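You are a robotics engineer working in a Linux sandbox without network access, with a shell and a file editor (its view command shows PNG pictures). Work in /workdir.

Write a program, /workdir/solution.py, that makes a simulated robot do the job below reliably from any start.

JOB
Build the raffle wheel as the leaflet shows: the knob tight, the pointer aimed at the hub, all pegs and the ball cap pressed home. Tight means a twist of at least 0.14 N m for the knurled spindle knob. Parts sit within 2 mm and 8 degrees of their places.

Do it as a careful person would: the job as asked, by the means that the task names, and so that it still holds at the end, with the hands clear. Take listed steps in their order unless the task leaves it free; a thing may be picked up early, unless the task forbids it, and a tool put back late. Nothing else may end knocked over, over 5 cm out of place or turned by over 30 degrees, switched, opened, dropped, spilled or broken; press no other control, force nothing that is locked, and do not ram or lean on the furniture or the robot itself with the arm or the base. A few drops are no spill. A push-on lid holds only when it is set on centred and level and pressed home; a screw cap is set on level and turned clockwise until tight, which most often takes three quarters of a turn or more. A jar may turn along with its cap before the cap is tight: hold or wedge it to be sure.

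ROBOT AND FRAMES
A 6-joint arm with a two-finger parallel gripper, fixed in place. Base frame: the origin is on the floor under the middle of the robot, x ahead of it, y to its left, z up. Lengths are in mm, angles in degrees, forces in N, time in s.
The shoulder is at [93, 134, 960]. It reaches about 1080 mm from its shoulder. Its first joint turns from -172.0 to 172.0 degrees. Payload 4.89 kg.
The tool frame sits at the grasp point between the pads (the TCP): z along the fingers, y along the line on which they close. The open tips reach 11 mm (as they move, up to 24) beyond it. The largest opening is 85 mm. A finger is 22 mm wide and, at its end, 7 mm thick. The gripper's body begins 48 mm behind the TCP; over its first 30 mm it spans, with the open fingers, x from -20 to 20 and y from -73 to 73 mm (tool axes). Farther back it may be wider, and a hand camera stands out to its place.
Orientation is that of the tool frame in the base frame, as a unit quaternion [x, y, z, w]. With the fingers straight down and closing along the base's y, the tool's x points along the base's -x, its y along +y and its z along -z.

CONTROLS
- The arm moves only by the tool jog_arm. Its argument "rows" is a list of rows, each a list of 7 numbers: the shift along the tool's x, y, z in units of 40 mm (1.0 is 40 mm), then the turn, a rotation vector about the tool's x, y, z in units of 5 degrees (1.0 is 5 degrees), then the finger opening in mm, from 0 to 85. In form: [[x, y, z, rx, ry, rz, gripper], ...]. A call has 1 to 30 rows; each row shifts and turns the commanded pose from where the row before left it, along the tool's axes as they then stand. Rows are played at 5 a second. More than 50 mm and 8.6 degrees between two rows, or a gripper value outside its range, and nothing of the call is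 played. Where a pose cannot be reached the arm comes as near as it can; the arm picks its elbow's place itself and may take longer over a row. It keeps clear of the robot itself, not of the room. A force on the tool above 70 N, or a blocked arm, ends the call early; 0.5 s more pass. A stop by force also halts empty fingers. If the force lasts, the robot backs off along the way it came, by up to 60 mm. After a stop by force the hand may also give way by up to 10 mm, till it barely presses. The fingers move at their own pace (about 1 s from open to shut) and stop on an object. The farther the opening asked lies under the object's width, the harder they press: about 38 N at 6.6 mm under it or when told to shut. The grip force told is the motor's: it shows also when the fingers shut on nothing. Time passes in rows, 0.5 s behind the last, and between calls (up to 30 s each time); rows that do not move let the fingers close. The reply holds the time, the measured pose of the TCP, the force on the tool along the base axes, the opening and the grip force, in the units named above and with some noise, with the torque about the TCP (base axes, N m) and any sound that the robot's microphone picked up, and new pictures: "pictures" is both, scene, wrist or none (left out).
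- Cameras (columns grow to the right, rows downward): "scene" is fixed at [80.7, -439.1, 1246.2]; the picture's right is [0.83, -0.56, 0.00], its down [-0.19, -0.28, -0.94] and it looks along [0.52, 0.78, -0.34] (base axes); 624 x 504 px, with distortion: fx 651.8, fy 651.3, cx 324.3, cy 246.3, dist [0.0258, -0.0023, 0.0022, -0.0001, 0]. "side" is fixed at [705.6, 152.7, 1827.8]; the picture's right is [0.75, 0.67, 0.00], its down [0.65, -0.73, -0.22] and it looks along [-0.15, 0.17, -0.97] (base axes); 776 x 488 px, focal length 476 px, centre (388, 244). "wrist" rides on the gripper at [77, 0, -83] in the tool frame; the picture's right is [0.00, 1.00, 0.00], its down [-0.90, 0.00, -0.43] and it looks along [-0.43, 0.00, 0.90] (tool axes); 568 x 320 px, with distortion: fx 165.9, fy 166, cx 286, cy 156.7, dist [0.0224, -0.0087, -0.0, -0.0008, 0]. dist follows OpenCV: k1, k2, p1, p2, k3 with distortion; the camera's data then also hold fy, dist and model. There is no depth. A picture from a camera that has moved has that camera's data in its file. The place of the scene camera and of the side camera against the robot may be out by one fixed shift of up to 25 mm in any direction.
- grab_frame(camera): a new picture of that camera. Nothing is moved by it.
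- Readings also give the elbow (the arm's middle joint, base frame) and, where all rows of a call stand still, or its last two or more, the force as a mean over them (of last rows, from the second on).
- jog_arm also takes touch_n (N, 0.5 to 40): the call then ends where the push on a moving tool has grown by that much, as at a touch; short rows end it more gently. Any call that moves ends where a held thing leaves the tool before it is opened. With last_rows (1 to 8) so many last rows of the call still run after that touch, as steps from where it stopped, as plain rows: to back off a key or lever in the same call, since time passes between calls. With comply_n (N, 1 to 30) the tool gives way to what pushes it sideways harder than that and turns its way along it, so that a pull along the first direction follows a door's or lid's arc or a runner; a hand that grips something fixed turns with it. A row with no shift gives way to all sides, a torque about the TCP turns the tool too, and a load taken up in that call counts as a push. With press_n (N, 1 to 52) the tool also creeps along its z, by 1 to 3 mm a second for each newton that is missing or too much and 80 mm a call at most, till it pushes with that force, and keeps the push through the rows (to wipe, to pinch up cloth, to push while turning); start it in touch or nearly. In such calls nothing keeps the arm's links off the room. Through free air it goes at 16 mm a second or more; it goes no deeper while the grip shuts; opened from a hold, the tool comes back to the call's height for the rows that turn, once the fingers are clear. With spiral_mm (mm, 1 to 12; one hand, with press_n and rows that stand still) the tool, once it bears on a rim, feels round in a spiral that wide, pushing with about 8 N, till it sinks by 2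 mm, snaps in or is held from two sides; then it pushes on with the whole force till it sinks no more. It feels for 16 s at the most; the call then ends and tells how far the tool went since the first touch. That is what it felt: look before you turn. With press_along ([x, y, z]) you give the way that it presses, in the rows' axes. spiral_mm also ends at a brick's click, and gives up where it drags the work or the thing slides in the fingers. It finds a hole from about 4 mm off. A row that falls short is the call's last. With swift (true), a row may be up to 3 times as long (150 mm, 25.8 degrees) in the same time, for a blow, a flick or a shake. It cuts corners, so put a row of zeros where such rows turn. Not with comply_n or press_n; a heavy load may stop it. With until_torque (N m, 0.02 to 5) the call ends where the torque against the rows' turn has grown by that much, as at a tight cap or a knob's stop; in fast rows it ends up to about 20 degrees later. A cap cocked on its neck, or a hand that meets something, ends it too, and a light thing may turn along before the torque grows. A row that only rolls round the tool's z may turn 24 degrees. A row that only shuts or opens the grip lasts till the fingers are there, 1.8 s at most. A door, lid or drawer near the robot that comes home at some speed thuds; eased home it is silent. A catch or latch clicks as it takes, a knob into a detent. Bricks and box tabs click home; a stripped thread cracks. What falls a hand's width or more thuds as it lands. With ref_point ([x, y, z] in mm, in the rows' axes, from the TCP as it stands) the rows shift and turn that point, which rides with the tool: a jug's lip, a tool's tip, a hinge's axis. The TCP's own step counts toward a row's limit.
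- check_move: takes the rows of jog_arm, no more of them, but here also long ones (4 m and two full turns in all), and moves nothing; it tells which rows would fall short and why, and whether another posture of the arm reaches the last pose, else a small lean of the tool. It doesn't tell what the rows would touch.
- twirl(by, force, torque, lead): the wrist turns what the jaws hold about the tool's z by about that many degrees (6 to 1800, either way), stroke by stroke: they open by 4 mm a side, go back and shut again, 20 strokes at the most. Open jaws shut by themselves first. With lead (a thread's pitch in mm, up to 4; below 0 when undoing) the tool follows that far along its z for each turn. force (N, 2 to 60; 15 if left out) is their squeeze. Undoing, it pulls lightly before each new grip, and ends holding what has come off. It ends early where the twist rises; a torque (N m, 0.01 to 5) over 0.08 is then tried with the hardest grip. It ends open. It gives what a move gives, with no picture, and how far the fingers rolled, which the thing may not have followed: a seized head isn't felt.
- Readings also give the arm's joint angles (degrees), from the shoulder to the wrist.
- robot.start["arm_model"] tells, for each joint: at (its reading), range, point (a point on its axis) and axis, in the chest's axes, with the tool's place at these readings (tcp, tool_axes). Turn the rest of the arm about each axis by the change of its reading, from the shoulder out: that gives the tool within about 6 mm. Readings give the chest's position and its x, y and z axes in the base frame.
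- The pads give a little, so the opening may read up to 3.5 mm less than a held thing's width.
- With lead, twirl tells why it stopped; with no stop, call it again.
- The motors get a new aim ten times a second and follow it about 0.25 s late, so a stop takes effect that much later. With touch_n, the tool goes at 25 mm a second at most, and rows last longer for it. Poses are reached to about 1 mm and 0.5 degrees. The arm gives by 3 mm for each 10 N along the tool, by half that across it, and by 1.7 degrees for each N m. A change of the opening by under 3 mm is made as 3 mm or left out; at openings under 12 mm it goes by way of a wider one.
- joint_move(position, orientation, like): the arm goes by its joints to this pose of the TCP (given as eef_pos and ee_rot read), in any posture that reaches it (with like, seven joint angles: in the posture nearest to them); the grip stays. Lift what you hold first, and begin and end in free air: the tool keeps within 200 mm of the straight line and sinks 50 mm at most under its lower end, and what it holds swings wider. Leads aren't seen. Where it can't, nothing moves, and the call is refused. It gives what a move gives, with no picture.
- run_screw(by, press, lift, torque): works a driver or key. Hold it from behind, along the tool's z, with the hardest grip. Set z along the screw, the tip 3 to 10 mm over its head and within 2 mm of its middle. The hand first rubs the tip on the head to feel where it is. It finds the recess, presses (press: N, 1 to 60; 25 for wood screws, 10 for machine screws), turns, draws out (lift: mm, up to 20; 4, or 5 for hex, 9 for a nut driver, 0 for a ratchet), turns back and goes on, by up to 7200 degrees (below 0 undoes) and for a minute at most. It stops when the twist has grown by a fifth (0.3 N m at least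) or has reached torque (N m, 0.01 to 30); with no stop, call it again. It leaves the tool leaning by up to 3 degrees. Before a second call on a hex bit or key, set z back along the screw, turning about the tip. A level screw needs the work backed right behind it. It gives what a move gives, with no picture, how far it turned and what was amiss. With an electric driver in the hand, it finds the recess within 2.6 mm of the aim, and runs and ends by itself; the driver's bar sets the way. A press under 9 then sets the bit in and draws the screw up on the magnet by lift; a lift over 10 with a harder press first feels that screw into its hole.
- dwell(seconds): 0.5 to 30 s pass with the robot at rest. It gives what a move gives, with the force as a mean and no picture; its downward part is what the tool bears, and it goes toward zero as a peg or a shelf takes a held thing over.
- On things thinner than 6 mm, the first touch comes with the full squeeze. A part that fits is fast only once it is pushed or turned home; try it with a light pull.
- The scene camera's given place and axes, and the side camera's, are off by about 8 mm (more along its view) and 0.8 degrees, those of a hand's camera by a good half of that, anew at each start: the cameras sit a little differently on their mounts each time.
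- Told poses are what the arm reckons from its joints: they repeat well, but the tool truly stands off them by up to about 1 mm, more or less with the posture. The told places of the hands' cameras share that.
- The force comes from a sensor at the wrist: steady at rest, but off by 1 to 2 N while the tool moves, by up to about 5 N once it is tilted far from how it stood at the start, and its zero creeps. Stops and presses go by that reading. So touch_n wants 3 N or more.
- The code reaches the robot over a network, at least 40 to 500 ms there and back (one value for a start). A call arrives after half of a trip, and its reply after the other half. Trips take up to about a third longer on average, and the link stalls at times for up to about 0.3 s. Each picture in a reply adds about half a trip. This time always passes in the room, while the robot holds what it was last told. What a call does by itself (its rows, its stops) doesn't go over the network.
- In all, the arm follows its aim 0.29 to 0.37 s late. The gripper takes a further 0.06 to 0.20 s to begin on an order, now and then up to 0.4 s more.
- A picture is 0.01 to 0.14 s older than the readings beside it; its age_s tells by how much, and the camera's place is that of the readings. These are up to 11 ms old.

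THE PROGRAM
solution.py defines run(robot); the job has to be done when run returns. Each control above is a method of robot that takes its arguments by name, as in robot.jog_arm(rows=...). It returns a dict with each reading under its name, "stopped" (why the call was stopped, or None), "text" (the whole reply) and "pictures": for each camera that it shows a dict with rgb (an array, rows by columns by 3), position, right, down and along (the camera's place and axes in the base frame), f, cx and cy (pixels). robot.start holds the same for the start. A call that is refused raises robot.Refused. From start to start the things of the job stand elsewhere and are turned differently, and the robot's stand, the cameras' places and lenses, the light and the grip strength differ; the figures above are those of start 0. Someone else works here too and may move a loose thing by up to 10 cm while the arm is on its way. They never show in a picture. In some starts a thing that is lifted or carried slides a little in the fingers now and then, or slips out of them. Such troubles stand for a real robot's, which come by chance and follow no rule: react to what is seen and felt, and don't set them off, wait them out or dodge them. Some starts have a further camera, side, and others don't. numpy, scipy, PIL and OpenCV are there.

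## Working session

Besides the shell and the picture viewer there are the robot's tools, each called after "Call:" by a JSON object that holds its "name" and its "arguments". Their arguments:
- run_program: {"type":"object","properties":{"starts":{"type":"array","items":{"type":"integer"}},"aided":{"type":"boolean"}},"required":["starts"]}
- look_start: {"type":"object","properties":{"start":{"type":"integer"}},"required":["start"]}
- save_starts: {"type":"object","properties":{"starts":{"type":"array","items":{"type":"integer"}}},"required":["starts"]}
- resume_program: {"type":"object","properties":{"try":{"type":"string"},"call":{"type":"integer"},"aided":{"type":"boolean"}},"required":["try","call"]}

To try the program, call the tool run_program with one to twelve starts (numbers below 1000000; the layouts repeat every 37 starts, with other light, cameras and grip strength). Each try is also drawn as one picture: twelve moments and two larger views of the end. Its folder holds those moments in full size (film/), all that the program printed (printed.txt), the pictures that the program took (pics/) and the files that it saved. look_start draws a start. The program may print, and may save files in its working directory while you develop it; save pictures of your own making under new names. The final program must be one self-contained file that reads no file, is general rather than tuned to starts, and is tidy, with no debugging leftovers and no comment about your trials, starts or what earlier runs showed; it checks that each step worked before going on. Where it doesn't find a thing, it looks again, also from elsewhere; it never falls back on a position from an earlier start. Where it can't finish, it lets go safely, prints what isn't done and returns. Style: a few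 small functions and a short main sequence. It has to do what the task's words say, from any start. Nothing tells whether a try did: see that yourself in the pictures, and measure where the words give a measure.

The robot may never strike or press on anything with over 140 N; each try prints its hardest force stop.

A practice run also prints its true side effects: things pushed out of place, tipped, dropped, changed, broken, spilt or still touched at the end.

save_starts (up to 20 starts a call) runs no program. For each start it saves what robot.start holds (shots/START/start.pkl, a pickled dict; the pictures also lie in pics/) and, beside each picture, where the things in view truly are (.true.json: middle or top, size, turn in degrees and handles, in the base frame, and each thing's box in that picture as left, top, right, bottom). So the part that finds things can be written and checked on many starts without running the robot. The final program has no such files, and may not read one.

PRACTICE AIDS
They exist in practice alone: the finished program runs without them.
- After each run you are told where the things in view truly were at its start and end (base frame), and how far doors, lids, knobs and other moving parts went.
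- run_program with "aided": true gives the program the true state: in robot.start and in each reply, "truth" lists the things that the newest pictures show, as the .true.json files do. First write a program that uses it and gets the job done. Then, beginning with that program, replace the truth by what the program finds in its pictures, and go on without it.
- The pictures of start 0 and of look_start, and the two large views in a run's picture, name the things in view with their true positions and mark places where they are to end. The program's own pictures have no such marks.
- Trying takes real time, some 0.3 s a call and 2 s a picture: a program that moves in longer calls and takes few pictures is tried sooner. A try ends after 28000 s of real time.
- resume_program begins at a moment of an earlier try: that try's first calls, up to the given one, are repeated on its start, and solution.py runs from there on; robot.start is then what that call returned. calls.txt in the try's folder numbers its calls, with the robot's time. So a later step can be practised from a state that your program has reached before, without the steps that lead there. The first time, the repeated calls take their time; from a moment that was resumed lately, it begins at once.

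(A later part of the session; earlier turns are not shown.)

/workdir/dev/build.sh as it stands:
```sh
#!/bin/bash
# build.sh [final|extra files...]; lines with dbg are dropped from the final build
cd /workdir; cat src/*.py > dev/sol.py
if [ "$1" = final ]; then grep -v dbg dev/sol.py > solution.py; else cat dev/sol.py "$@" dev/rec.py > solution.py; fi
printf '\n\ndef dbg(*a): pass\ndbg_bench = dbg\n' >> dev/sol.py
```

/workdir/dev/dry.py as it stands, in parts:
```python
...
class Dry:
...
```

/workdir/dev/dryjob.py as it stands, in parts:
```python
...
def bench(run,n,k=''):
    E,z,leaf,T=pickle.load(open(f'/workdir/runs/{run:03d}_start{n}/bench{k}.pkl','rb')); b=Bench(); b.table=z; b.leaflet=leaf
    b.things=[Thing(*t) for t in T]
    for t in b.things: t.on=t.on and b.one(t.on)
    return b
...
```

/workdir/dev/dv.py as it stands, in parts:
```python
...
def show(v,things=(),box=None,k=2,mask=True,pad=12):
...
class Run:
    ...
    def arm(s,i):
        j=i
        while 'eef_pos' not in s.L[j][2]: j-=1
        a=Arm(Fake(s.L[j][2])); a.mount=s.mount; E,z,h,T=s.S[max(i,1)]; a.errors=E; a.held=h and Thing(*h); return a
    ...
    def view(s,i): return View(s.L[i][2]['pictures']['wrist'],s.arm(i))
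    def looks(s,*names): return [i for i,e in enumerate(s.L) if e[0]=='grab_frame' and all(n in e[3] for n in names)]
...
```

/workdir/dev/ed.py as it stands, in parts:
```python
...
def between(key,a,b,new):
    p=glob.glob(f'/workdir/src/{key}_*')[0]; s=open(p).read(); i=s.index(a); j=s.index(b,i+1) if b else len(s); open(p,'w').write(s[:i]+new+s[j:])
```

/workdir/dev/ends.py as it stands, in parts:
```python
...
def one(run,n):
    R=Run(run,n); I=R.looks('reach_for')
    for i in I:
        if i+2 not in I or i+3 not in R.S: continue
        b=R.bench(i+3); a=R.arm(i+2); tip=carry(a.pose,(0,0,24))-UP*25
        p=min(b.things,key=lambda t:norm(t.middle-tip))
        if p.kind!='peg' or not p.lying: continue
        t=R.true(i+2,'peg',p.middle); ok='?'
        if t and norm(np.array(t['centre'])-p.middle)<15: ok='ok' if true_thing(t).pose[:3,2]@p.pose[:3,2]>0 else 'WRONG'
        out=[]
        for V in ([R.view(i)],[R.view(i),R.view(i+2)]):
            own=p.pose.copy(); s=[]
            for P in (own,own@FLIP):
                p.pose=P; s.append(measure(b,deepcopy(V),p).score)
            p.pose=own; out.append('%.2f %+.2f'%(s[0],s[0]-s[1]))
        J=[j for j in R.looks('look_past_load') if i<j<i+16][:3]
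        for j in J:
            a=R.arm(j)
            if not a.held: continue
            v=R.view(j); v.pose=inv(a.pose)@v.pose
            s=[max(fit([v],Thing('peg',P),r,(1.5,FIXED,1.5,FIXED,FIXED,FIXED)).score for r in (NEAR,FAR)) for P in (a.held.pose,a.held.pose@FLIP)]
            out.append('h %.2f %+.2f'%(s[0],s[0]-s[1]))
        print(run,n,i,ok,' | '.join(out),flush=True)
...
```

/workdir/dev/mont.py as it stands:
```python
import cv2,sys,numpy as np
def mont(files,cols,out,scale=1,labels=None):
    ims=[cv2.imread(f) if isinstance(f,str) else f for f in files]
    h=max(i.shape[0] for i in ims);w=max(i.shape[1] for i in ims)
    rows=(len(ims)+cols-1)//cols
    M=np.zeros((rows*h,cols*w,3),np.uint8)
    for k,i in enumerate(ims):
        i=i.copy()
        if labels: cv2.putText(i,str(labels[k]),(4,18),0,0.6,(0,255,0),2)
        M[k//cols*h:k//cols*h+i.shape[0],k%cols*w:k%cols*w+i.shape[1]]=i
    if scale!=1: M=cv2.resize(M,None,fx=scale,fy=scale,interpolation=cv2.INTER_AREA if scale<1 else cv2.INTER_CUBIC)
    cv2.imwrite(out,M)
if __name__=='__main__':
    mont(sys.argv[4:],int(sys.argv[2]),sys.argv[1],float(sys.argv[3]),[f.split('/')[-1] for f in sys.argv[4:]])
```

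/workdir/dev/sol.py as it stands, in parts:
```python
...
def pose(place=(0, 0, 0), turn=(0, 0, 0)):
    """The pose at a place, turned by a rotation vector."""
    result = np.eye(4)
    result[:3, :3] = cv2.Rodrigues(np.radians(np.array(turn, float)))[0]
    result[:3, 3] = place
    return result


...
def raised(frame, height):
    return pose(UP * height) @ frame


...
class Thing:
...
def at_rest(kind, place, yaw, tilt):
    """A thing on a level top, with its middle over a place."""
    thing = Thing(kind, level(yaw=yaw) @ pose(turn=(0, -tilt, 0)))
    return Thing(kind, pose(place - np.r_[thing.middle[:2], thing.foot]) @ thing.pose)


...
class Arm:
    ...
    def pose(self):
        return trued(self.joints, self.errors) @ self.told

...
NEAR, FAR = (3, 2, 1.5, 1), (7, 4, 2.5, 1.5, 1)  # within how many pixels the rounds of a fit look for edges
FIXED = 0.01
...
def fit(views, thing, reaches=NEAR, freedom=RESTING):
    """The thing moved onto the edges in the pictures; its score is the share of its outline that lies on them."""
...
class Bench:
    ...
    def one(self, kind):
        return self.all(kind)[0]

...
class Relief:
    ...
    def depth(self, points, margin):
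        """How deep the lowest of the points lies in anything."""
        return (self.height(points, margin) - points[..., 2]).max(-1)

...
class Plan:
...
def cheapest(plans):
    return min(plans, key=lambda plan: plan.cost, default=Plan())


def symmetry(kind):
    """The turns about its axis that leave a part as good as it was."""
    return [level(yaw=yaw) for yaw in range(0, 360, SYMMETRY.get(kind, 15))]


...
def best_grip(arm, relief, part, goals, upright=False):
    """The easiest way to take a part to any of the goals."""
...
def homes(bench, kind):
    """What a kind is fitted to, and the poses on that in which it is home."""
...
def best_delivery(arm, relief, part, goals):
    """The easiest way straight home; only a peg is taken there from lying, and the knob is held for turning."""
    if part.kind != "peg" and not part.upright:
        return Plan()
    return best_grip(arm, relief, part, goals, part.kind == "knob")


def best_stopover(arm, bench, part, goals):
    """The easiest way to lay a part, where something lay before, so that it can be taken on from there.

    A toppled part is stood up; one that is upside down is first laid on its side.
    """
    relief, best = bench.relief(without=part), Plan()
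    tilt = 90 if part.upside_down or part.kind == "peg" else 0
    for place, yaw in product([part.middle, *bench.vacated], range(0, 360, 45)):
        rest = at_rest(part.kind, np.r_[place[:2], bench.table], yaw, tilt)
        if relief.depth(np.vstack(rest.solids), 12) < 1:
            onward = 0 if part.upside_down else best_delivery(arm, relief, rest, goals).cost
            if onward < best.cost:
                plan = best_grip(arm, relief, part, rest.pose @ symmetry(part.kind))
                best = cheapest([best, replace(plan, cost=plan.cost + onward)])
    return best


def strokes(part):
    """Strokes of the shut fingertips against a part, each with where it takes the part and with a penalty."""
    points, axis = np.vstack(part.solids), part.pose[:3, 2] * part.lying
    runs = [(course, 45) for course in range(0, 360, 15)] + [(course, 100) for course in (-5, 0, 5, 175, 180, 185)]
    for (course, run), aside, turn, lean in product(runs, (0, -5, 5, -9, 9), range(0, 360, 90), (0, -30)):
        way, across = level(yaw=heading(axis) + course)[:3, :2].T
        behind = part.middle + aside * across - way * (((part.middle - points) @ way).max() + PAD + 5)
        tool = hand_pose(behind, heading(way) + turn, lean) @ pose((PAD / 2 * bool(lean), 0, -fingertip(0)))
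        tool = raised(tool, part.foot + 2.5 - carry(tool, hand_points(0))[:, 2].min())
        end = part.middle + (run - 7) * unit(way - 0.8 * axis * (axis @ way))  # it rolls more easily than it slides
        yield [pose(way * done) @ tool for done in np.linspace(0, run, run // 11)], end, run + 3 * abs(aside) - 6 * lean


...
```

```bash
cd /workdir; cat src/c_arm.py | sed -n 1,126p; cat dev/dryjob.py | head -30; cat dev/map.py; ls runs/035_start333 runs/035_start331
```

```text
# ---------------------------------------------------------------- the arm

SHOULDER = np.array([60.0, 0.0, 960.0])  # on the first joint's axis
UPPER_ARM, FOREARM, SIDESTEP, WRIST, HAND = 425.0, 392.0, 134.0, 100.0, 242.1
JOINT_RANGE = np.array([[-106, -10, 10, -60, 20, -174], [102, 108, 160, 268, 160, 174]])
PAD = 11  # half a finger's width
CAMERA = np.array([77, 0, -83])  # in the tool frame


def forward(joints):
    q1, q2, q3, q4, q5, q6 = np.radians(joints)
    out, side = np.array([np.cos(q1), np.sin(q1), 0]), np.array([-np.sin(q1), np.cos(q1), 0])
    upper, fore, link = (np.sin(a) * out + np.cos(a) * UP for a in (q2, q2 + q3, q2 + q3 - q4 + np.pi / 2))
    z = np.sin(q5) * np.cross(side, link) + np.cos(q5) * side
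    x = np.sin(q6) * np.cross(link, z) - np.cos(q6) * link
    place = SHOULDER + UPPER_ARM * upper + FOREARM * fore + SIDESTEP * side + WRIST * link + HAND * z
    return np.vstack([np.column_stack([x, np.cross(z, x), z, place]), (0, 0, 0, 1)])


def postures(tools):
    """For an array of tool poses: the joint angles (nan where out of reach) and points along wrist and forearm."""
    x, z = tools[:, :3, 0], tools[:, :3, 2]
    wrist = tools[:, :3, 3] - HAND * z - SHOULDER
    with np.errstate(invalid="ignore"):
        q1 = np.arctan2(wrist[:, 1], wrist[:, 0]) - np.arcsin(SIDESTEP / norm(wrist[:, :2], axis=1))
        out = np.column_stack([np.cos(q1), np.sin(q1), 0 * q1])
        side = np.cross(UP, out)
        pitch = np.arctan2(-(z * out).sum(1), -z[:, 2])
        link = np.cos(pitch)[:, None] * out - np.sin(pitch)[:, None] * UP
        end = wrist - WRIST * link - SIDESTEP * side
        q3 = np.arccos(((end ** 2).sum(1) - UPPER_ARM ** 2 - FOREARM ** 2) / (2 * UPPER_ARM * FOREARM))
    q2 = np.arctan2((end * out).sum(1), end[:, 2]) - np.arctan2(FOREARM * np.sin(q3), UPPER_ARM + FOREARM * np.cos(q3))
    q6 = np.arctan2((x * np.cross(link, z)).sum(1), -(x * link).sum(1))
    joints = np.degrees(np.column_stack([q1, q2, q3, q2 + q3 - pitch, np.arccos((z * side).sum(1)), q6]))
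    within = ((joints > JOINT_RANGE[0]) & (joints < JOINT_RANGE[1])).all(1) & ((wrist * out).sum(1) > 120)
    joints[~within] = np.nan
    elbow = UPPER_ARM * (np.sin(q2)[:, None] * out + np.cos(q2)[:, None] * UP)
    links = [wrist + 60 * z, wrist - 20 * z, wrist - WRIST * link, end + 60 * side, end, 0.7 * end + 0.3 * elbow]
    return joints, np.nan_to_num(np.stack(links, 1)) + SHOULDER


def fingertip(opening):
    """How far the fingers reach beyond the grasp point."""
    return np.interp(opening, (14, 30, 45, 60, 85), (24.5, 24.0, 22.2, 18.8, 11.3))


def hand_boxes(opening):
    """Fingers, body and camera as (x, y, z) ranges in the tool frame."""
    gap, tip = opening / 2, fingertip(opening)
    finger = [((-PAD, PAD), (gap, gap + 7.5), (tip - 38, tip)),
              ((-7.5, 7.5), (gap + 2, gap + 12), (tip - 10, tip - 5)),
              ((-7.5, 7.5), (gap + 2, gap + 15), (tip - 19, tip - 10)),
              ((-14, 14), (gap + 2, gap + 15), (tip - 45, tip - 19)),
              ((-20, 20), (gap + 2, gap + 30), (tip - 62, tip - 42)),
              ((-20, 20), (4 + gap / 2, 62 + gap / 4), (-78, tip - 62))]
    mirrored = [(x, (-y[1], -y[0]), z) for x, y, z in finger]
    body = [((-40, 40), (-42, 42), (-150, -72)),
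            ((-60, -35), (-30, 30), (-120, -70)),
            ((40, 101), (-19, 19), (-113, -75))]
    return finger + mirrored + body


def trued(joints, errors):
    """The small motion that takes a told pose to the real one, given the zero errors of four joints."""
    return forward(joints + np.r_[0, errors[6:], 0]) @ inv(forward(joints))


class Arm:
    def __init__(self, robot):
        self.robot, self.reply = robot, robot.start
        self.mount = inv(self.told) @ View(robot.start["pictures"]["wrist"]).pose  # the camera in the tool frame
        self.errors = np.zeros(10)  # of the camera's mount (shift, turn) and of four joints' zeros
        self.opening, self.heard = 85.0, ""
        self.held = None  # a Thing, with its pose in the tool frame
        self.held_width, self.taken_from = 0.0, None
        self.offsets = {}  # for each kind and lean: how far off their aim the parts went home

    @property
    def joints(self):
        return np.delete(self.reply["joint angles"], 2)

    @property
    def told(self):
        return pose(self.reply["eef_pos"], Rotation.from_quat(self.reply["ee_rot"]).as_rotvec(degrees=True))

    @property
    def pose(self):
        return trued(self.joints, self.errors) @ self.told

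    def play(self, steps, **options):
        """Plays steps (shift and turn in the tool's axes); tells whether they all ran."""
        rows = [[*(np.asarray(step) / (40, 40, 40, 5, 5, 5)).tolist(), float(self.opening)] for step in steps]
        for first in range(0, len(rows), 30):
            self.reply = self.robot.jog_arm(rows=rows[first:first + 30], **options)
            self.heard += str(self.reply.get("heard", ""))
            if self.reply["stopped"] or "out of reach" in self.reply["text"]:
                return False
        return True

    def follow(self, path, stride=45.0, **options):
        steps, here = [], self.pose
        for goal in path:
            count = int(max(norm(goal[:3, 3] - here[:3, 3]) / stride, norm(turn_between(here, goal)) / 8.4)) + 1
            shift, turn = (goal[:3, 3] - here[:3, 3]) / count, turn_between(here, goal) / count
            for _ in range(count):
                steps.append(np.r_[shift @ here[:3, :3], turn])
                here = here @ pose(steps[-1][:3], turn)
        return self.play(steps, **options)

    def shift(self, *legs, **options):
        return self.follow([pose(total) @ self.pose for total in np.cumsum(legs, axis=0)], **options)

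    def glide(self, *goals, **options):
        """Shifts the load's foot or the fingertips through poses; the wrist would stick on a slight turn."""
        tip = self.held.pose[:3, 3] if self.held else UP * fingertip(self.opening)
        return self.follow([pose(carry(goal, tip) - carry(self.pose, tip)) @ self.pose for goal in goals], **options)

    def fingers(self, opening):
        self.opening = opening
        self.play([np.zeros(6)])

    def look(self):
        picture = self.robot.grab_frame(camera="wrist")["pictures"]["wrist"]
        return View(picture, self)


"plans the whole job on recorded benches, with vision and contact stubbed"
import sys,time; sys.path.insert(0,'/workdir/dev')
from dry import *
def stub():
    def look(arm):
        p=dict(arm.robot.start['pictures']['wrist']); M=arm.pose@inv(Arm(arm.robot).pose)
        for k in ('right','down','along'): p[k]=M[:3,:3]@p[k]
        p['position']=carry(M,p['position']); arm.robot.t+=.4; return View(p,arm)
    Arm.look=look; sol.refresh=lambda *a:None; sol.holding=lambda arm:arm.held is not None; sol.tighten=sol.confirm=lambda *a:None
    sol.fit=lambda views,thing,*a,**k:thing
    sol.press_home=lambda *a:None; sol.sinks_in=sol.slides_on=lambda arm,tool,kind:arm.follow([tool],2.5); sol.find_pin=lambda *a:None
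    pu=sol.pick_up
    def pick(arm,bench,part,grip):
        t=part.pose@grip.grip; log.append(f"{part.kind[:3]}{'L' if part.lying else ''}{-np.degrees(np.arcsin(t[2,0])):.0f}"); pu(arm,bench,part,grip)
    sol.pick_up=pick
    sol.dbg=lambda *a: log.append(f"{'S' if a[0]==' stopover' else ''}({a[-1]:.0f})") if a[0]==' stopover' or a[0] in GRIPS else None
log=[]
def job(n,b):
    r=Dry(n%37); arm=Arm(r); log.clear(); t0=time.time()
    try:
        for _ in range(40):
            if b.steps_left(): advance(arm,b,b.steps_left()[0])
    except Setback as e: log.append(f'SETBACK {e}')
    print(n,f't={r.t:.0f} cpu={time.time()-t0:.0f}',' '.join(log).replace(') ',')'),flush=True)
def bench(run,n,k=''):
    E,z,leaf,T=pickle.load(open(f'/workdir/runs/{run:03d}_start{n}/bench{k}.pkl','rb')); b=Bench(); b.table=z; b.leaflet=leaf
    b.things=[Thing(*t) for t in T]
    for t in b.things: t.on=t.on and b.one(t.on)
    return b
if __name__=='__main__':
"map.py run:start[:k] ... : plan view of recorded benches round the lying pegs"
import sys; sys.path.insert(0,'/workdir/dev')
from dryjob import *
def draw(b,k=1.6,size=560):
    P=[p for p in b.all('peg') if p.lying] or b.all('rack'); c=np.mean([p.middle for p in P]+[b.one('rack').middle],0); im=np.full((size,size,3),255,np.uint8)
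    px=lambda p:np.round(((p-c)[...,:2]*(1,-1))*k+size/2).astype(np.int32)
    for s in b.leaflet[:1]: cv2.polylines(im,[cv2.convexHull(px(s))],True,(0,160,0))
    for t in b.things:
        for s in t.solids: cv2.polylines(im,[cv2.convexHull(px(s))],True,(0,0,200) if t.lying else (0,0,0))
        if t.kind!='peg': cv2.putText(im,t.kind,tuple(px(t.middle).tolist()),0,.4,(200,0,0))
    cv2.line(im,(size//2,size//2),tuple(px(c+40*unit(SHOULDER-c)).tolist()),(0,200,200),2)
    return im
if __name__=='__main__':
    mont([draw(bench(*[int(x) for x in a.split(':')])) for a in sys.argv[1:]],3,'/tmp/a.png',1)
runs/035_start331:
bench.pkl
calls.txt
dbg.txt
film
film.png
pics
printed.txt
rec.pkl
solution.py
state.pkl

runs/035_start333:
bench.pkl
bench1.pkl
bench2.pkl
bench3.pkl
bench4.pkl
bench5.pkl
bench6.pkl
bench7.pkl
calls.txt
dbg.txt
film
film.png
pics
printed.txt
rec.pkl
solution.py
state.pkl
```

View /workdir/runs/035_start331/film.png

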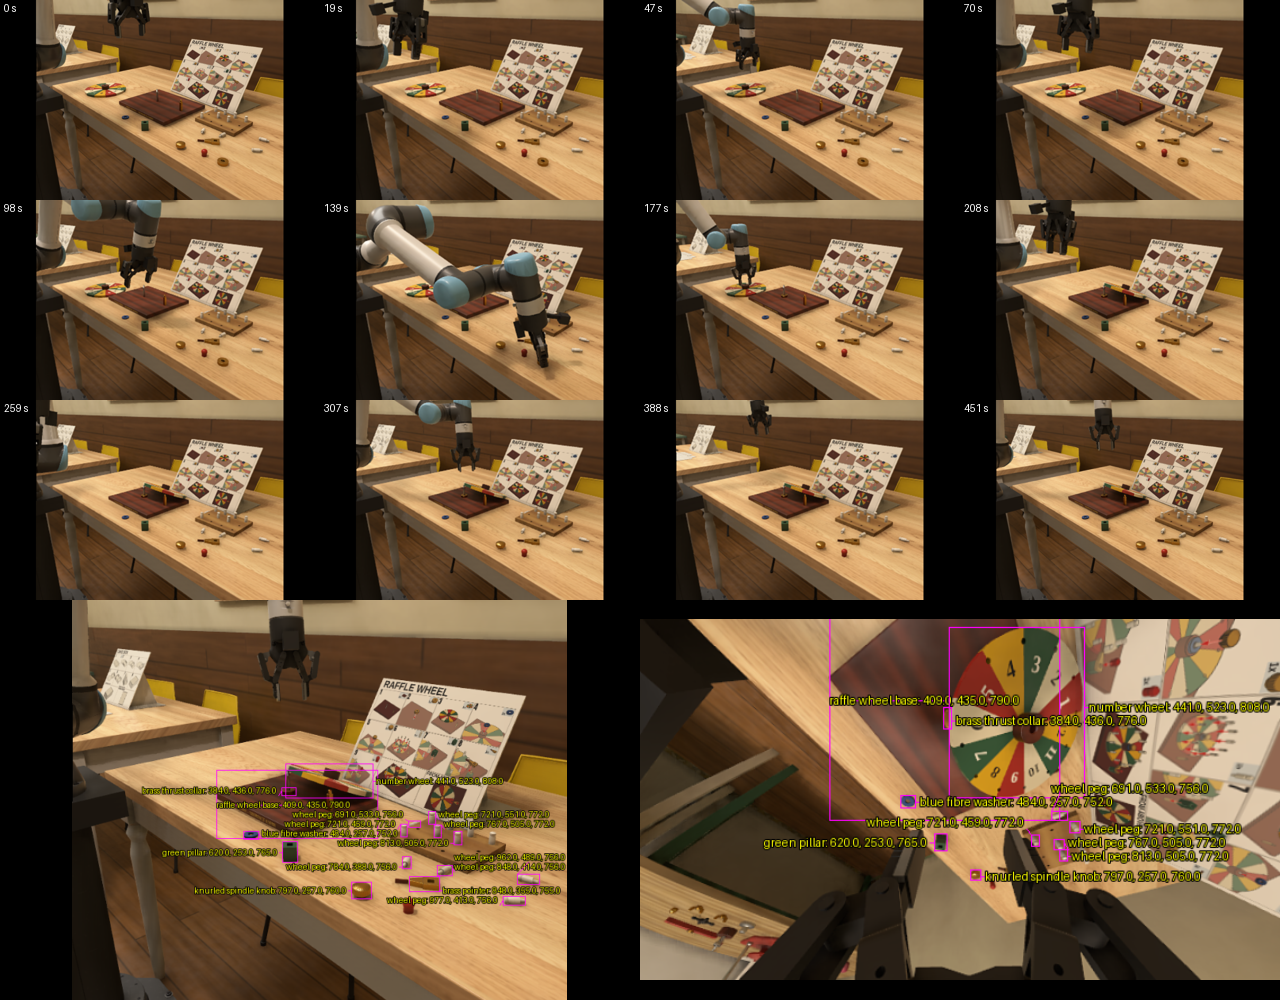

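```bash
cd /workdir; cat dev/ed.py; cat dev/dry.py | head -40; cat src/d_view.py | sed -n 60,155p
```

```text
import glob
def sub(key,old,new,count=1):
    p=glob.glob(f'/workdir/src/{key}_*')[0]; s=open(p).read(); assert old in s,(key,old); open(p,'w').write(s.replace(old,new) if count is None else s.replace(old,new,count))
def between(key,a,b,new):
    p=glob.glob(f'/workdir/src/{key}_*')[0]; s=open(p).read(); i=s.index(a); j=s.index(b,i+1) if b else len(s); open(p,'w').write(s[:i]+new+s[j:])
"kinematic stand-in for the robot: follows the rows exactly"
from dv import *
class Dry:
    Refused=RuntimeError
    def __init__(s,n): s.start=start(n); s.T=Arm(s).pose; s.t=0; s.w=85
    def rep(s): 
        q=postures(np.array([s.T]))[0][0]; assert not np.isnan(q).any()
        return {'eef_pos':s.T[:3,3],'ee_rot':Rotation.from_matrix(s.T[:3,:3]).as_quat(),'joint angles':np.insert(q,2,0),'stopped':None,'text':'','width':s.w,'force':[0,0,0],'time_s':s.t}
    def jog_arm(s,rows,**k):
        for r in rows:
            assert norm(r[:3])*40<=50 and norm(r[3:6])*5<=8.6; s.T=s.T@pose(np.array(r[:3])*40,np.array(r[3:6])*5); s.w=r[6]
        s.t+=len(rows)*.2+.8; return s.rep()
    def grab_frame(s,camera): s.t+=.4; return s.start
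    steps = np.arange(-reach, reach + cell / 2, cell)
    return np.stack(np.meshgrid(steps, steps, [0.0]), -1)[:, :, 0] + middle


def outline(view, thing):
    """Points on a thing's silhouette and marks that it does not hide itself, with their normals in the picture."""
    solids = thing.solids
    rims = [solid[cv2.convexHull(view.project(solid).astype(np.float32), returnPoints=False)[:, 0]] for solid in solids]
    lines = [np.vstack([rim, rim[:1]]) for rim in rims]
    facing = unit(view.pose[:3, 3] - thing.pose[:3, 3]) @ thing.pose[:3, 2]
    if abs(facing) > 0.1:
        lines += [carry(thing.pose, mark) for mark in (MARKS if facing > 0 else UNDERSIDES).get(thing.kind, ())]
    points, normals, owners = [], [], []
    for owner, line in enumerate(lines):
        pixels = view.project(line)
        legs = np.diff(pixels, axis=0)
        run = np.r_[0, np.cumsum(norm(np.diff(pixels.clip(-100, 700), axis=0), axis=1) + 1e-6)]
        count = int(np.clip(run[-1] / 1.5, 6, 400 if thing.kind == "base" else 150))
        leg, part = np.divmod(np.interp((np.arange(count) + 0.5) * run[-1] / count, run, np.arange(len(run))), 1)
        leg = leg.astype(int)
        points.append(line[leg] + part[:, None] * (line[leg + 1] - line[leg]))
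        normals.append(unit(legs[leg, ::-1] * (1, -1)))
        owners.append(np.full(count, owner))
    points, normals, owners = np.vstack(points), np.vstack(normals), np.concatenate(owners)
    pixels, shown = view.project(points), np.ones(len(points), bool)
    in_front = (owners >= len(solids)) & (facing < 0 or thing.kind in PINS.values())
    for owner, line in enumerate(lines[:len(solids)]):
        corners = view.project(line)
        outward = unit(np.diff(corners, axis=0)[:, ::-1] * (1, -1))
        covered = (pixels @ outward.T - (corners[1:] * outward).sum(1)).max(1) < 0.3
        if owner or thing.kind not in MARKS:  # what rises from a marked first piece shows against it
            shown &= ~covered | (owners == owner) | in_front
    return points[shown], normals[shown]


def find_edges(view, pixels, normals, reach, flatten):
    """How far along each normal the strongest colour edge lies, and whether there is one."""
    along = np.arange(-reach - 0.75, reach + 0.8, 0.25)
    colours = sample(view.rgb, pixels[:, None] + normals[:, None] * along[:, None])
    colours = colours @ EDGE_COLOURS.T * (150 / (np.abs(colours).mean(2, keepdims=True) + 8)) ** flatten
    slope, along = norm(colours[:, 4:] - colours[:, :-4], axis=2), along[3:-3]
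    before, here, after = slope[:, :-2], slope[:, 1:-1], slope[:, 2:]
    peaks = here * (here >= before) * (here > after) * (1 - 0.4 * (along / reach) ** 2)
    best = np.arange(len(peaks)), peaks.argmax(1)
    fine = 0.125 * (before - after)[best] / np.minimum((before - 2 * here + after)[best], -1e-6)
    return along[best[1]] + fine.clip(-0.2, 0.2), peaks[best] > 5


def match(view, thing, reach):
    """Outline points with an edge near them, their normals, those edges' pixels, and the count of points in view."""
    points, normals = outline(view, thing)
    pixels = view.project(points)
    seen = sample(view.clear, pixels) > 0.9
    offset, found = find_edges(view, pixels, normals, reach, 0.75 if thing.kind == "peg" else 0.3)
    use = seen & found
    return points[use], normals[use], (pixels + normals * offset[:, None])[use], seen


def misfit(view, matched, motion=np.eye(4)):
    points, normals, edges, _ = matched
    return ((view.project(carry(motion, points)) - edges) * normals).sum(1)


def about(middle, change):
    """The motion by a shift and a turn (six numbers) about a point."""
    return pose(middle + change[:3], change[3:]) @ pose(-middle)


def ranked(things):
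    return sorted(things, key=lambda thing: -thing.score)


def surest(things):
    return max(things, key=lambda thing: thing.score, default=None)


def fit(views, thing, reaches=NEAR, freedom=RESTING):
    """The thing moved onto the edges in the pictures; its score is the share of its outline that lies on them."""
    thing, total = replace(thing), np.zeros(6)
    stiffness = np.diag(1 / np.square(freedom))
    for reach in reaches:
        matches = [(view, match(view, thing, reach)) for view in views]
        middle, change = thing.solids[-1].mean(0), np.zeros(6)
        gaps = [np.concatenate([misfit(*pair, about(middle, probe)) for pair in matches])
                for probe in np.eye(7, 6) * 0.1]
        slopes = (np.array(gaps[:6]) - gaps[6]) / 0.1
        for scale in (reach, reach / 2, reach / 4):
            weighted = slopes / (1 + ((gaps[6] + change @ slopes) / scale) ** 2)
            change = -np.linalg.solve(weighted @ slopes.T + stiffness, weighted @ gaps[6] + stiffness @ total)
        thing.pose, total = about(middle, change) @ thing.pose, total + change
    matches = [(view, match(view, thing, 2.2)) for view in views]
    seen = np.concatenate([matched[3] for _, matched in matches])
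    on_edge = sum(np.clip(1.5 - 1.25 * np.abs(misfit(*pair)), 0, 1).sum() for pair in matches)
    return replace(thing, score=on_edge / max(seen.sum(), min(0.7 * len(seen) / len(views), 60)))
```

```bash
cd /workdir; python - <<'E'
import sys; sys.path.insert(0,'dev')
from ed import *
between('h','def best_stopover','def strokes','''def best_stopover(arm, bench, part, goals):
    """The easiest way to lay a part, where something lay before, so that it can be taken on from there.

    A toppled part is stood up; where that cannot be done at once, it is first laid on its side with room round it.
    """
    relief, best = bench.relief(without=part), Plan()
    tilts = (90,) if part.kind == "peg" else (0,) if part.upright else (0, 90)
    for tilt, place, yaw in product(tilts, [part.middle, *bench.vacated], range(0, 360, 45)):
        rest, stood = (at_rest(part.kind, np.r_[place[:2], bench.table], yaw, angle) for angle in (tilt, 0))
        if relief.depth(np.vstack(rest.solids), 12) < 1:
            onward = best_delivery(arm, relief, rest, goals).cost
            if tilt and part.kind != "peg":
                onward = 1000 + best_grip(arm, relief, rest, stood.pose @ symmetry(part.kind)).cost
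            if onward < best.cost:
                plan = best_grip(arm, relief, part, rest.pose @ symmetry(part.kind))
                best = cheapest([best, replace(plan, cost=plan.cost + onward)])
    return best


''')
E
dev/build.sh; sed -n 1,58p src/d_view.py | grep -n "NEAR\|FAR\|RESTING\|ROCKING"; cat > /tmp/s333.py <<'E'
import sys,time; sys.path.insert(0,'/workdir/dev')
from dryjob import *
for k in range(1,8):
    b=bench(35,333,k); arm=Arm(Dry(333%37)); part=b.one('knob')
    b.vacated=[np.array(p) for p in [t.middle for t in bench(35,333).things if t.kind in('collar','wheel','washer')]]
    holder,seats=homes(b,'knob'); t0=time.time()
    p=best_stopover(arm,b,part,holder.pose@seats)
    print(k,part.middle,part.pose[:3,2],p.cost,None if p.goal is None else (p.goal[:3,3],p.goal[:3,2],(part.pose@p.grip)[:3,2],p.width),round(time.time()-t0,1))
print(b.one('base').pose)
E
python /tmp/s333.py
```

```text
4:NEAR, FAR = (3, 2, 1.5, 1), (7, 4, 2.5, 1.5, 1)  # within how many pixels the rounds of a fit look for edges
6:RESTING = (20, 20, FIXED, FIXED, FIXED, 20)  # how far a fit may shift a thing along x, y and z, and turn it about them
7:ROCKING = (20, 20, 0.5, 0.3, 0.3, 20)
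1 [849.24 293.68 760.24] [-0.  0. -1.] 1639.4284534607627 (array([ 78.14, 436.87, 765.18]), array([ 1., -0.,  0.]), array([ 0.5 ,  0.  , -0.87]), 30) 3.6
2 [249.81 490.37 765.21] [ 0.85 -0.53 -0.  ] 1466.3103594809338 (array([845.47, 340.02, 765.18]), array([-0.71, -0.71,  0.  ]), array([ 0., -0., -1.]), 30) 4.2
3 [256.23 448.61 765.21] [ 0.86 -0.5  -0.  ] 1566.7175877403545 (array([838.4 , 342.95, 765.18]), array([-0., -1.,  0.]), array([-0.06,  0.04, -1.  ]), 30) 3.1
4 [262.49 413.72 765.21] [ 0.98  0.21 -0.  ] 1817.5737136125067 (array([ 78.14, 436.87, 765.18]), array([ 1., -0.,  0.]), array([ 0.69,  0.15, -0.71]), 30) 3.1
5 [266.34 455.35 765.21] [ 1.  -0.1 -0. ] 1562.4419394868646 (array([ 78.14, 436.87, 765.18]), array([ 1., -0.,  0.]), array([-0.07,  0.01, -1.  ]), 30) 3.0
6 [261.56 461.78 765.21] [ 1.    0.02 -0.  ] 1507.2036868843193 (array([ 78.14, 436.87, 765.18]), array([ 1., -0.,  0.]), array([-0.07, -0.  , -1.  ]), 30) 2.9
7 [263.81 512.96 765.21] [ 1.   -0.08 -0.  ] 1488.272657212916 (array([ 78.14, 436.87, 765.18]), array([ 1., -0.,  0.]), array([-0.,  0., -1.]), 30) 3.0
[[  0.99   0.1   -0.   403.53]
 [ -0.1    0.99   0.   406.82]
 [  0.     0.     1.   750.11]
 [  0.     0.     0.     1.  ]]
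```

```bash
cd /workdir; cat > /tmp/w.py <<'E'
import sys,time; sys.path.insert(0,'/workdir/dev')
from dv import *
R=Run(35,331)
I=R.looks('survey'); print(I)
for i,e in enumerate(R.L):
    if e[2].get('stopped'): print(i,e[0],e[2]['stopped'][:60],e[2].get('eef_pos'))
print([t for t in R.L[I[-1]][2]['truth'] if 'number' in t['name']])
E
python /tmp/w.py; grep -n "wheel\|SETBACK" runs/035_start331/dbg.txt | cut -c1-200 | head -30
```

```text
[37, 39, 41, 43, 45, 47, 49, 51, 53, 55, 57, 59, 61, 63, 65, 67, 69, 71, 73, 121, 123, 125, 127, 129, 131, 133, 135, 137, 139, 141, 145, 147, 149, 151, 153, 155, 157, 159, 161, 163, 165, 169, 171, 173, 175, 177, 179, 181, 183, 185, 187, 189, 193, 195, 197, 199, 201, 203, 205, 207, 209, 211, 213, 217, 219, 221, 223, 225, 227, 229, 231, 233, 235, 237, 241, 243, 245, 247, 249, 251, 253, 255, 257, 259, 261, 265, 267, 269, 271, 273, 275, 277, 279, 281, 283, 285]
79 jog_arm stopped in row 10: the force on the tool changed by as much  [935.1, 281.2, 774.0]
91 jog_arm stopped in row 17: the force on the tool changed by as much  [389.2, 434.1, 825.4]
113 jog_arm stopped in row 18: the force on the tool changed by as much  [384.5, 435.7, 830.9]
114 jog_arm stopped in row 4: the force on the tool changed by as much a [384.5, 435.7, 830.9]
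117 jog_arm stopped in row 6: the held thing left the tool; the commande [507.0, 470.7, 886.5]
[{'name': 'number wheel', 'centre': [441.0, 523.0, 808.0], 'size': [220.0, 220.0, 32.0], 'yaw': 83.0, 'tilt': 23, 'foot_top_z': [750.0, 867.0]}]
4:[18 19] wheel [0.77]
5:[34 51] wheel [0.92]
10:[57 86] wheel [0.9]
12:[73 108] standing wheel [0.14 0.14 0.15 0.16 0.18 0.19 0.19 0.2  0.21 0.23 0.24 0.28]
13:[73 108] standing wheel [0.15 0.17 0.18 0.21 0.21 0.22 0.23 0.26 0.26 0.27 0.27 0.3 ]
14:[73 108] standing wheel [0.08 0.13 0.15 0.18 0.2  0.21 0.22 0.23 0.23 0.26 0.28 0.34]
38:[95 163] wheel [114.85 378.88 766.18] False cost 11.02
39:[97 167]   refresh wheel 0.96 [-0.25 -0.86  0.  ] [ 0.    0.   -0.02]
40:[99 169]   refresh wheel 0.93 [-0.09  0.2   0.26] [-0.    0.    0.03]
51:[117 199] SETBACK stopped in row 6: the held thing left the tool; the commanded pose is now the measured one
55:[141 232] threaded wheel 0.11 0.16 [-0.12  0.24 12.17]
56:[141 232] wheel []
57:[141 232] SETBACK the wheel was not found
61:[165 270] threaded wheel 0.13 0.13 [-0.  -0.  33.4]
62:[165 270] wheel []
63:[165 270] SETBACK the wheel was not found
67:[189 304] threaded wheel 0.11 0.16 [-0.1  -0.01 12.54]
68:[189 304] wheel []
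69:[189 304] SETBACK the wheel was not found
73:[213 341] threaded wheel 0.14 0.12 [-0.33  0.02 35.03]
74:[213 341] wheel [0.11]
75:[213 341] SETBACK the wheel was not found
79:[237 375] threaded wheel 0.12 0.14 [-0.31  0.02 43.66]
80:[237 375] wheel []
81:[237 375] SETBACK the wheel was not found
85:[261 410] threaded wheel 0.15 0.13 [-0.56 -0.27 35.5 ]
86:[261 410] wheel []
87:[261 410] SETBACK the wheel was not found
91:[285 445] threaded wheel 0.11 0.13 [-0.21 -0.29 48.01]
92:[285 445] wheel [0.15]
```

```bash
cd /workdir; sed -n 36,52p runs/035_start331/dbg.txt | cut -c1-220; grep -h "SETBACK" runs/03[1-5]*/dbg.txt runs/02[134]*/dbg.txt | sed 's/^\[[0-9 ]*\] //; s/row [0-9]*/row N/' | cut -c1-90 | sort | uniq -c | sort -rn
```

```text
[92 160]    try -0.04 0.32 True [-0.19 -0.45  2.77] [1.8, -2.0, 1.8]
[95 163]   confirm 0.65 0.61 0.61 [1.75 0.09 0.  ] -0.42
[95 163] wheel [114.85 378.88 766.18] False cost 11.02
[97 167]   refresh wheel 0.96 [-0.25 -0.86  0.  ] [ 0.    0.   -0.02]
[99 169]   refresh wheel 0.93 [-0.09  0.2   0.26] [-0.    0.    0.03]
[102 175]   grip 40.0 [0.5, 0.4, 0.8] [-0.08  0.11  0.54]
[104 177]   in hand 0.05 0.38 8.34 [5.16 0.   4.46] -1.2
[106 182]   in hand 0.06 0.24 6.42 [5.52 0.   0.74] -4.13
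[106 182]   pin 0.57 [0.55 0.25 0.  ] base 0.84 [ 1.92  1.5  -0.  ]
[109 185]   in hand 0.05 0.21 5.92 [4.7  0.   1.97] -4.08
[112 189]    aimed [-0.34  0.16 51.06]
[113 193]    slide 5 12.77 [0.0, -0.4, -1.7]
[114 194]    slide 9 12.77 [0.1, -0.7, -2.7]
[114 194]    try -0.37 -0.04 False [-0.18 -0.63 12.77] [0.1, -0.7, -2.7]
[116 197]   in hand 0.06 0.24 5.85 [4.84 0.   2.27] -2.75
[117 199] SETBACK stopped in row 6: the held thing left the tool; the commanded pose is now the measured one
[135 219] base [0.7]
     26 SETBACK no peg was found
     19 SETBACK there was no room to grip the peg
     19 SETBACK stopped in row N: the held thing left the tool; the commanded pose is now the meas
     14 SETBACK the peg is not where it was
     13 SETBACK the peg did not go home
      9 SETBACK there was no room to grip the pillar
      9 SETBACK the pictures of the wheel do not agree
      9 SETBACK the peg did not snap home
      7 SETBACK there was no room to grip the knob
      7 SETBACK the wheel was not found
      5 SETBACK the washer is not where it was
      5 SETBACK the knob is not where it was
      4 SETBACK the peg is not in the fingers
      4 SETBACK the knob did not get tight
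      3 SETBACK the collar is not where it was
      2 SETBACK the pillar is not where it was
      2 SETBACK the knob did not come along
      2 SETBACK the collar did not come along
      2 SETBACK the base was not found
      2 SETBACK the arm fell short
      1 SETBACK the pointer did not go home
      1 SETBACK the pillar did not go home
      1 SETBACK the fingers met something on their way to the peg
      1 SETBACK the collar did not go home
      1 SETBACK the cap did not go home
      1 SETBACK the base is not where it was
      1 SETBACK no washer was found
      1 SETBACK STAGED knob
      1 SETBACK STAGED cap 
```

```bash
cd /workdir; cat > /tmp/w.py <<'E'
import sys,time; sys.path.insert(0,'/workdir/dev')
from dv import *
R=Run(35,331)
for i in range(100,118):
    e=R.L[i]; a=R.arm(i)
    t=[t for t in e[2].get('truth',[]) if 'number' in t['name']]
    print(i,e[0],a.pose[:3,3],e[2].get('width'),t and (t[0]['centre'],t[0]['tilt'],np.array(t[0]['centre'])-(a.pose@a.held.pose@pose((0,0,16)))[:3,3] if a.held else ''))
ims=[]
for i in R.looks('look_past_load'):
    if i<100: continue
    v=R.view(i); a=R.arm(i); h=Thing('wheel',a.pose@a.held.pose)
    print(i,[(d,round(float(fit([v],replace(h,pose=raised(h.pose,-d)),NEAR,(1.5,1.5,1.5,1,1,FIXED)).score),2)) for d in range(0,16,2)])
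    ims.append(show(v,[h],k=1.4))
mont(ims,2,'/tmp/a.png',1)
E
python /tmp/w.py
```

```text
100 jog_arm [115.14 377.53 792.57] 51.6 ([114.0, 378.0, 766.0], 0, '')
101 jog_arm [114.54 378.43 787.77] 51.6 ([114.0, 378.0, 766.0], 0, '')
102 jog_arm [114.44 378.33 787.77] 40.0 ([114.0, 378.0, 766.0], 0, '')
103 jog_arm [115.14 379.04 802.07] 40.0 ([115.0, 379.0, 768.0], 0, array([ -0.23,  -0.15, -12.73]))
104 grab_frame [115.14 379.04 802.07] None ([115.0, 379.0, 768.0], 0, array([ -0.23,  -0.15, -12.73]))
105 jog_arm [524.43 475.   883.01] 40.0 ([524.0, 475.0, 849.0], 0, array([ -0.44,   0.19, -12.67]))
106 grab_frame [524.43 475.   883.01] None ([524.0, 475.0, 849.0], 0, array([ -0.44,   0.19, -12.67]))
107 jog_arm [384.61 435.59 881.37] 40.0 ([384.0, 436.0, 847.0], 0, array([ -0.75,   0.46, -13.03]))
108 jog_arm [384.2  436.39 875.77] 40.0 ([384.0, 437.0, 842.0], 0, array([ -0.35,   0.66, -12.43]))
109 grab_frame [384.2  436.39 875.77] None ([384.0, 437.0, 842.0], 0, array([ -0.35,   0.66, -12.43]))
110 jog_arm [384.8  437.09 872.27] 40.0 ([384.0, 437.0, 838.0], 0, array([ -0.94,   0.  , -12.94]))
111 jog_arm [385.   435.89 871.57] 40.0 ([385.0, 436.0, 838.0], 0, array([ -0.15,   0.16, -12.24]))
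112 jog_arm [384.3  436.49 868.97] 40.0 ([384.0, 437.0, 835.0], 0, array([ -0.44,   0.56, -12.64]))
113 jog_arm [384.48 435.77 830.68] 40.0 ([384.0, 436.0, 797.0], 0, array([ -0.62,   0.32, -12.34]))
114 jog_arm [384.48 435.77 830.68] 40.0 ([384.0, 436.0, 797.0], 0, array([ -0.62,   0.32, -12.34]))
115 jog_arm [384.9  436.89 875.47] 40.0 ([384.0, 437.0, 842.0], 0, array([ -1.04,   0.2 , -12.13]))
116 grab_frame [384.9  436.89 875.47] None ([384.0, 437.0, 842.0], 0, array([ -1.04,   0.2 , -12.13]))
117 jog_arm [507.03 470.8  886.22] 0.0 ([442.0, 516.0, 812.0], 24, array([-65.13,  45.24, -52.88]))
104 [(0, 0.15), (2, 0.16), (4, 0.26), (6, 0.63), (8, 0.83), (10, 0.83), (12, 0.82), (14, 0.83)]
106 [(0, 0.18), (2, 0.17), (4, 0.26), (6, 0.62), (8, 0.81), (10, 0.81), (12, 0.81), (14, 0.81)]
109 [(0, 0.16), (2, 0.17), (4, 0.26), (6, 0.59), (8, 0.82), (10, 0.82), (12, 0.82), (14, 0.83)]
116 [(0, 0.16), (2, 0.16), (4, 0.2), (6, 0.62), (8, 0.81), (10, 0.81), (12, 0.81), (14, 0.81)]
```

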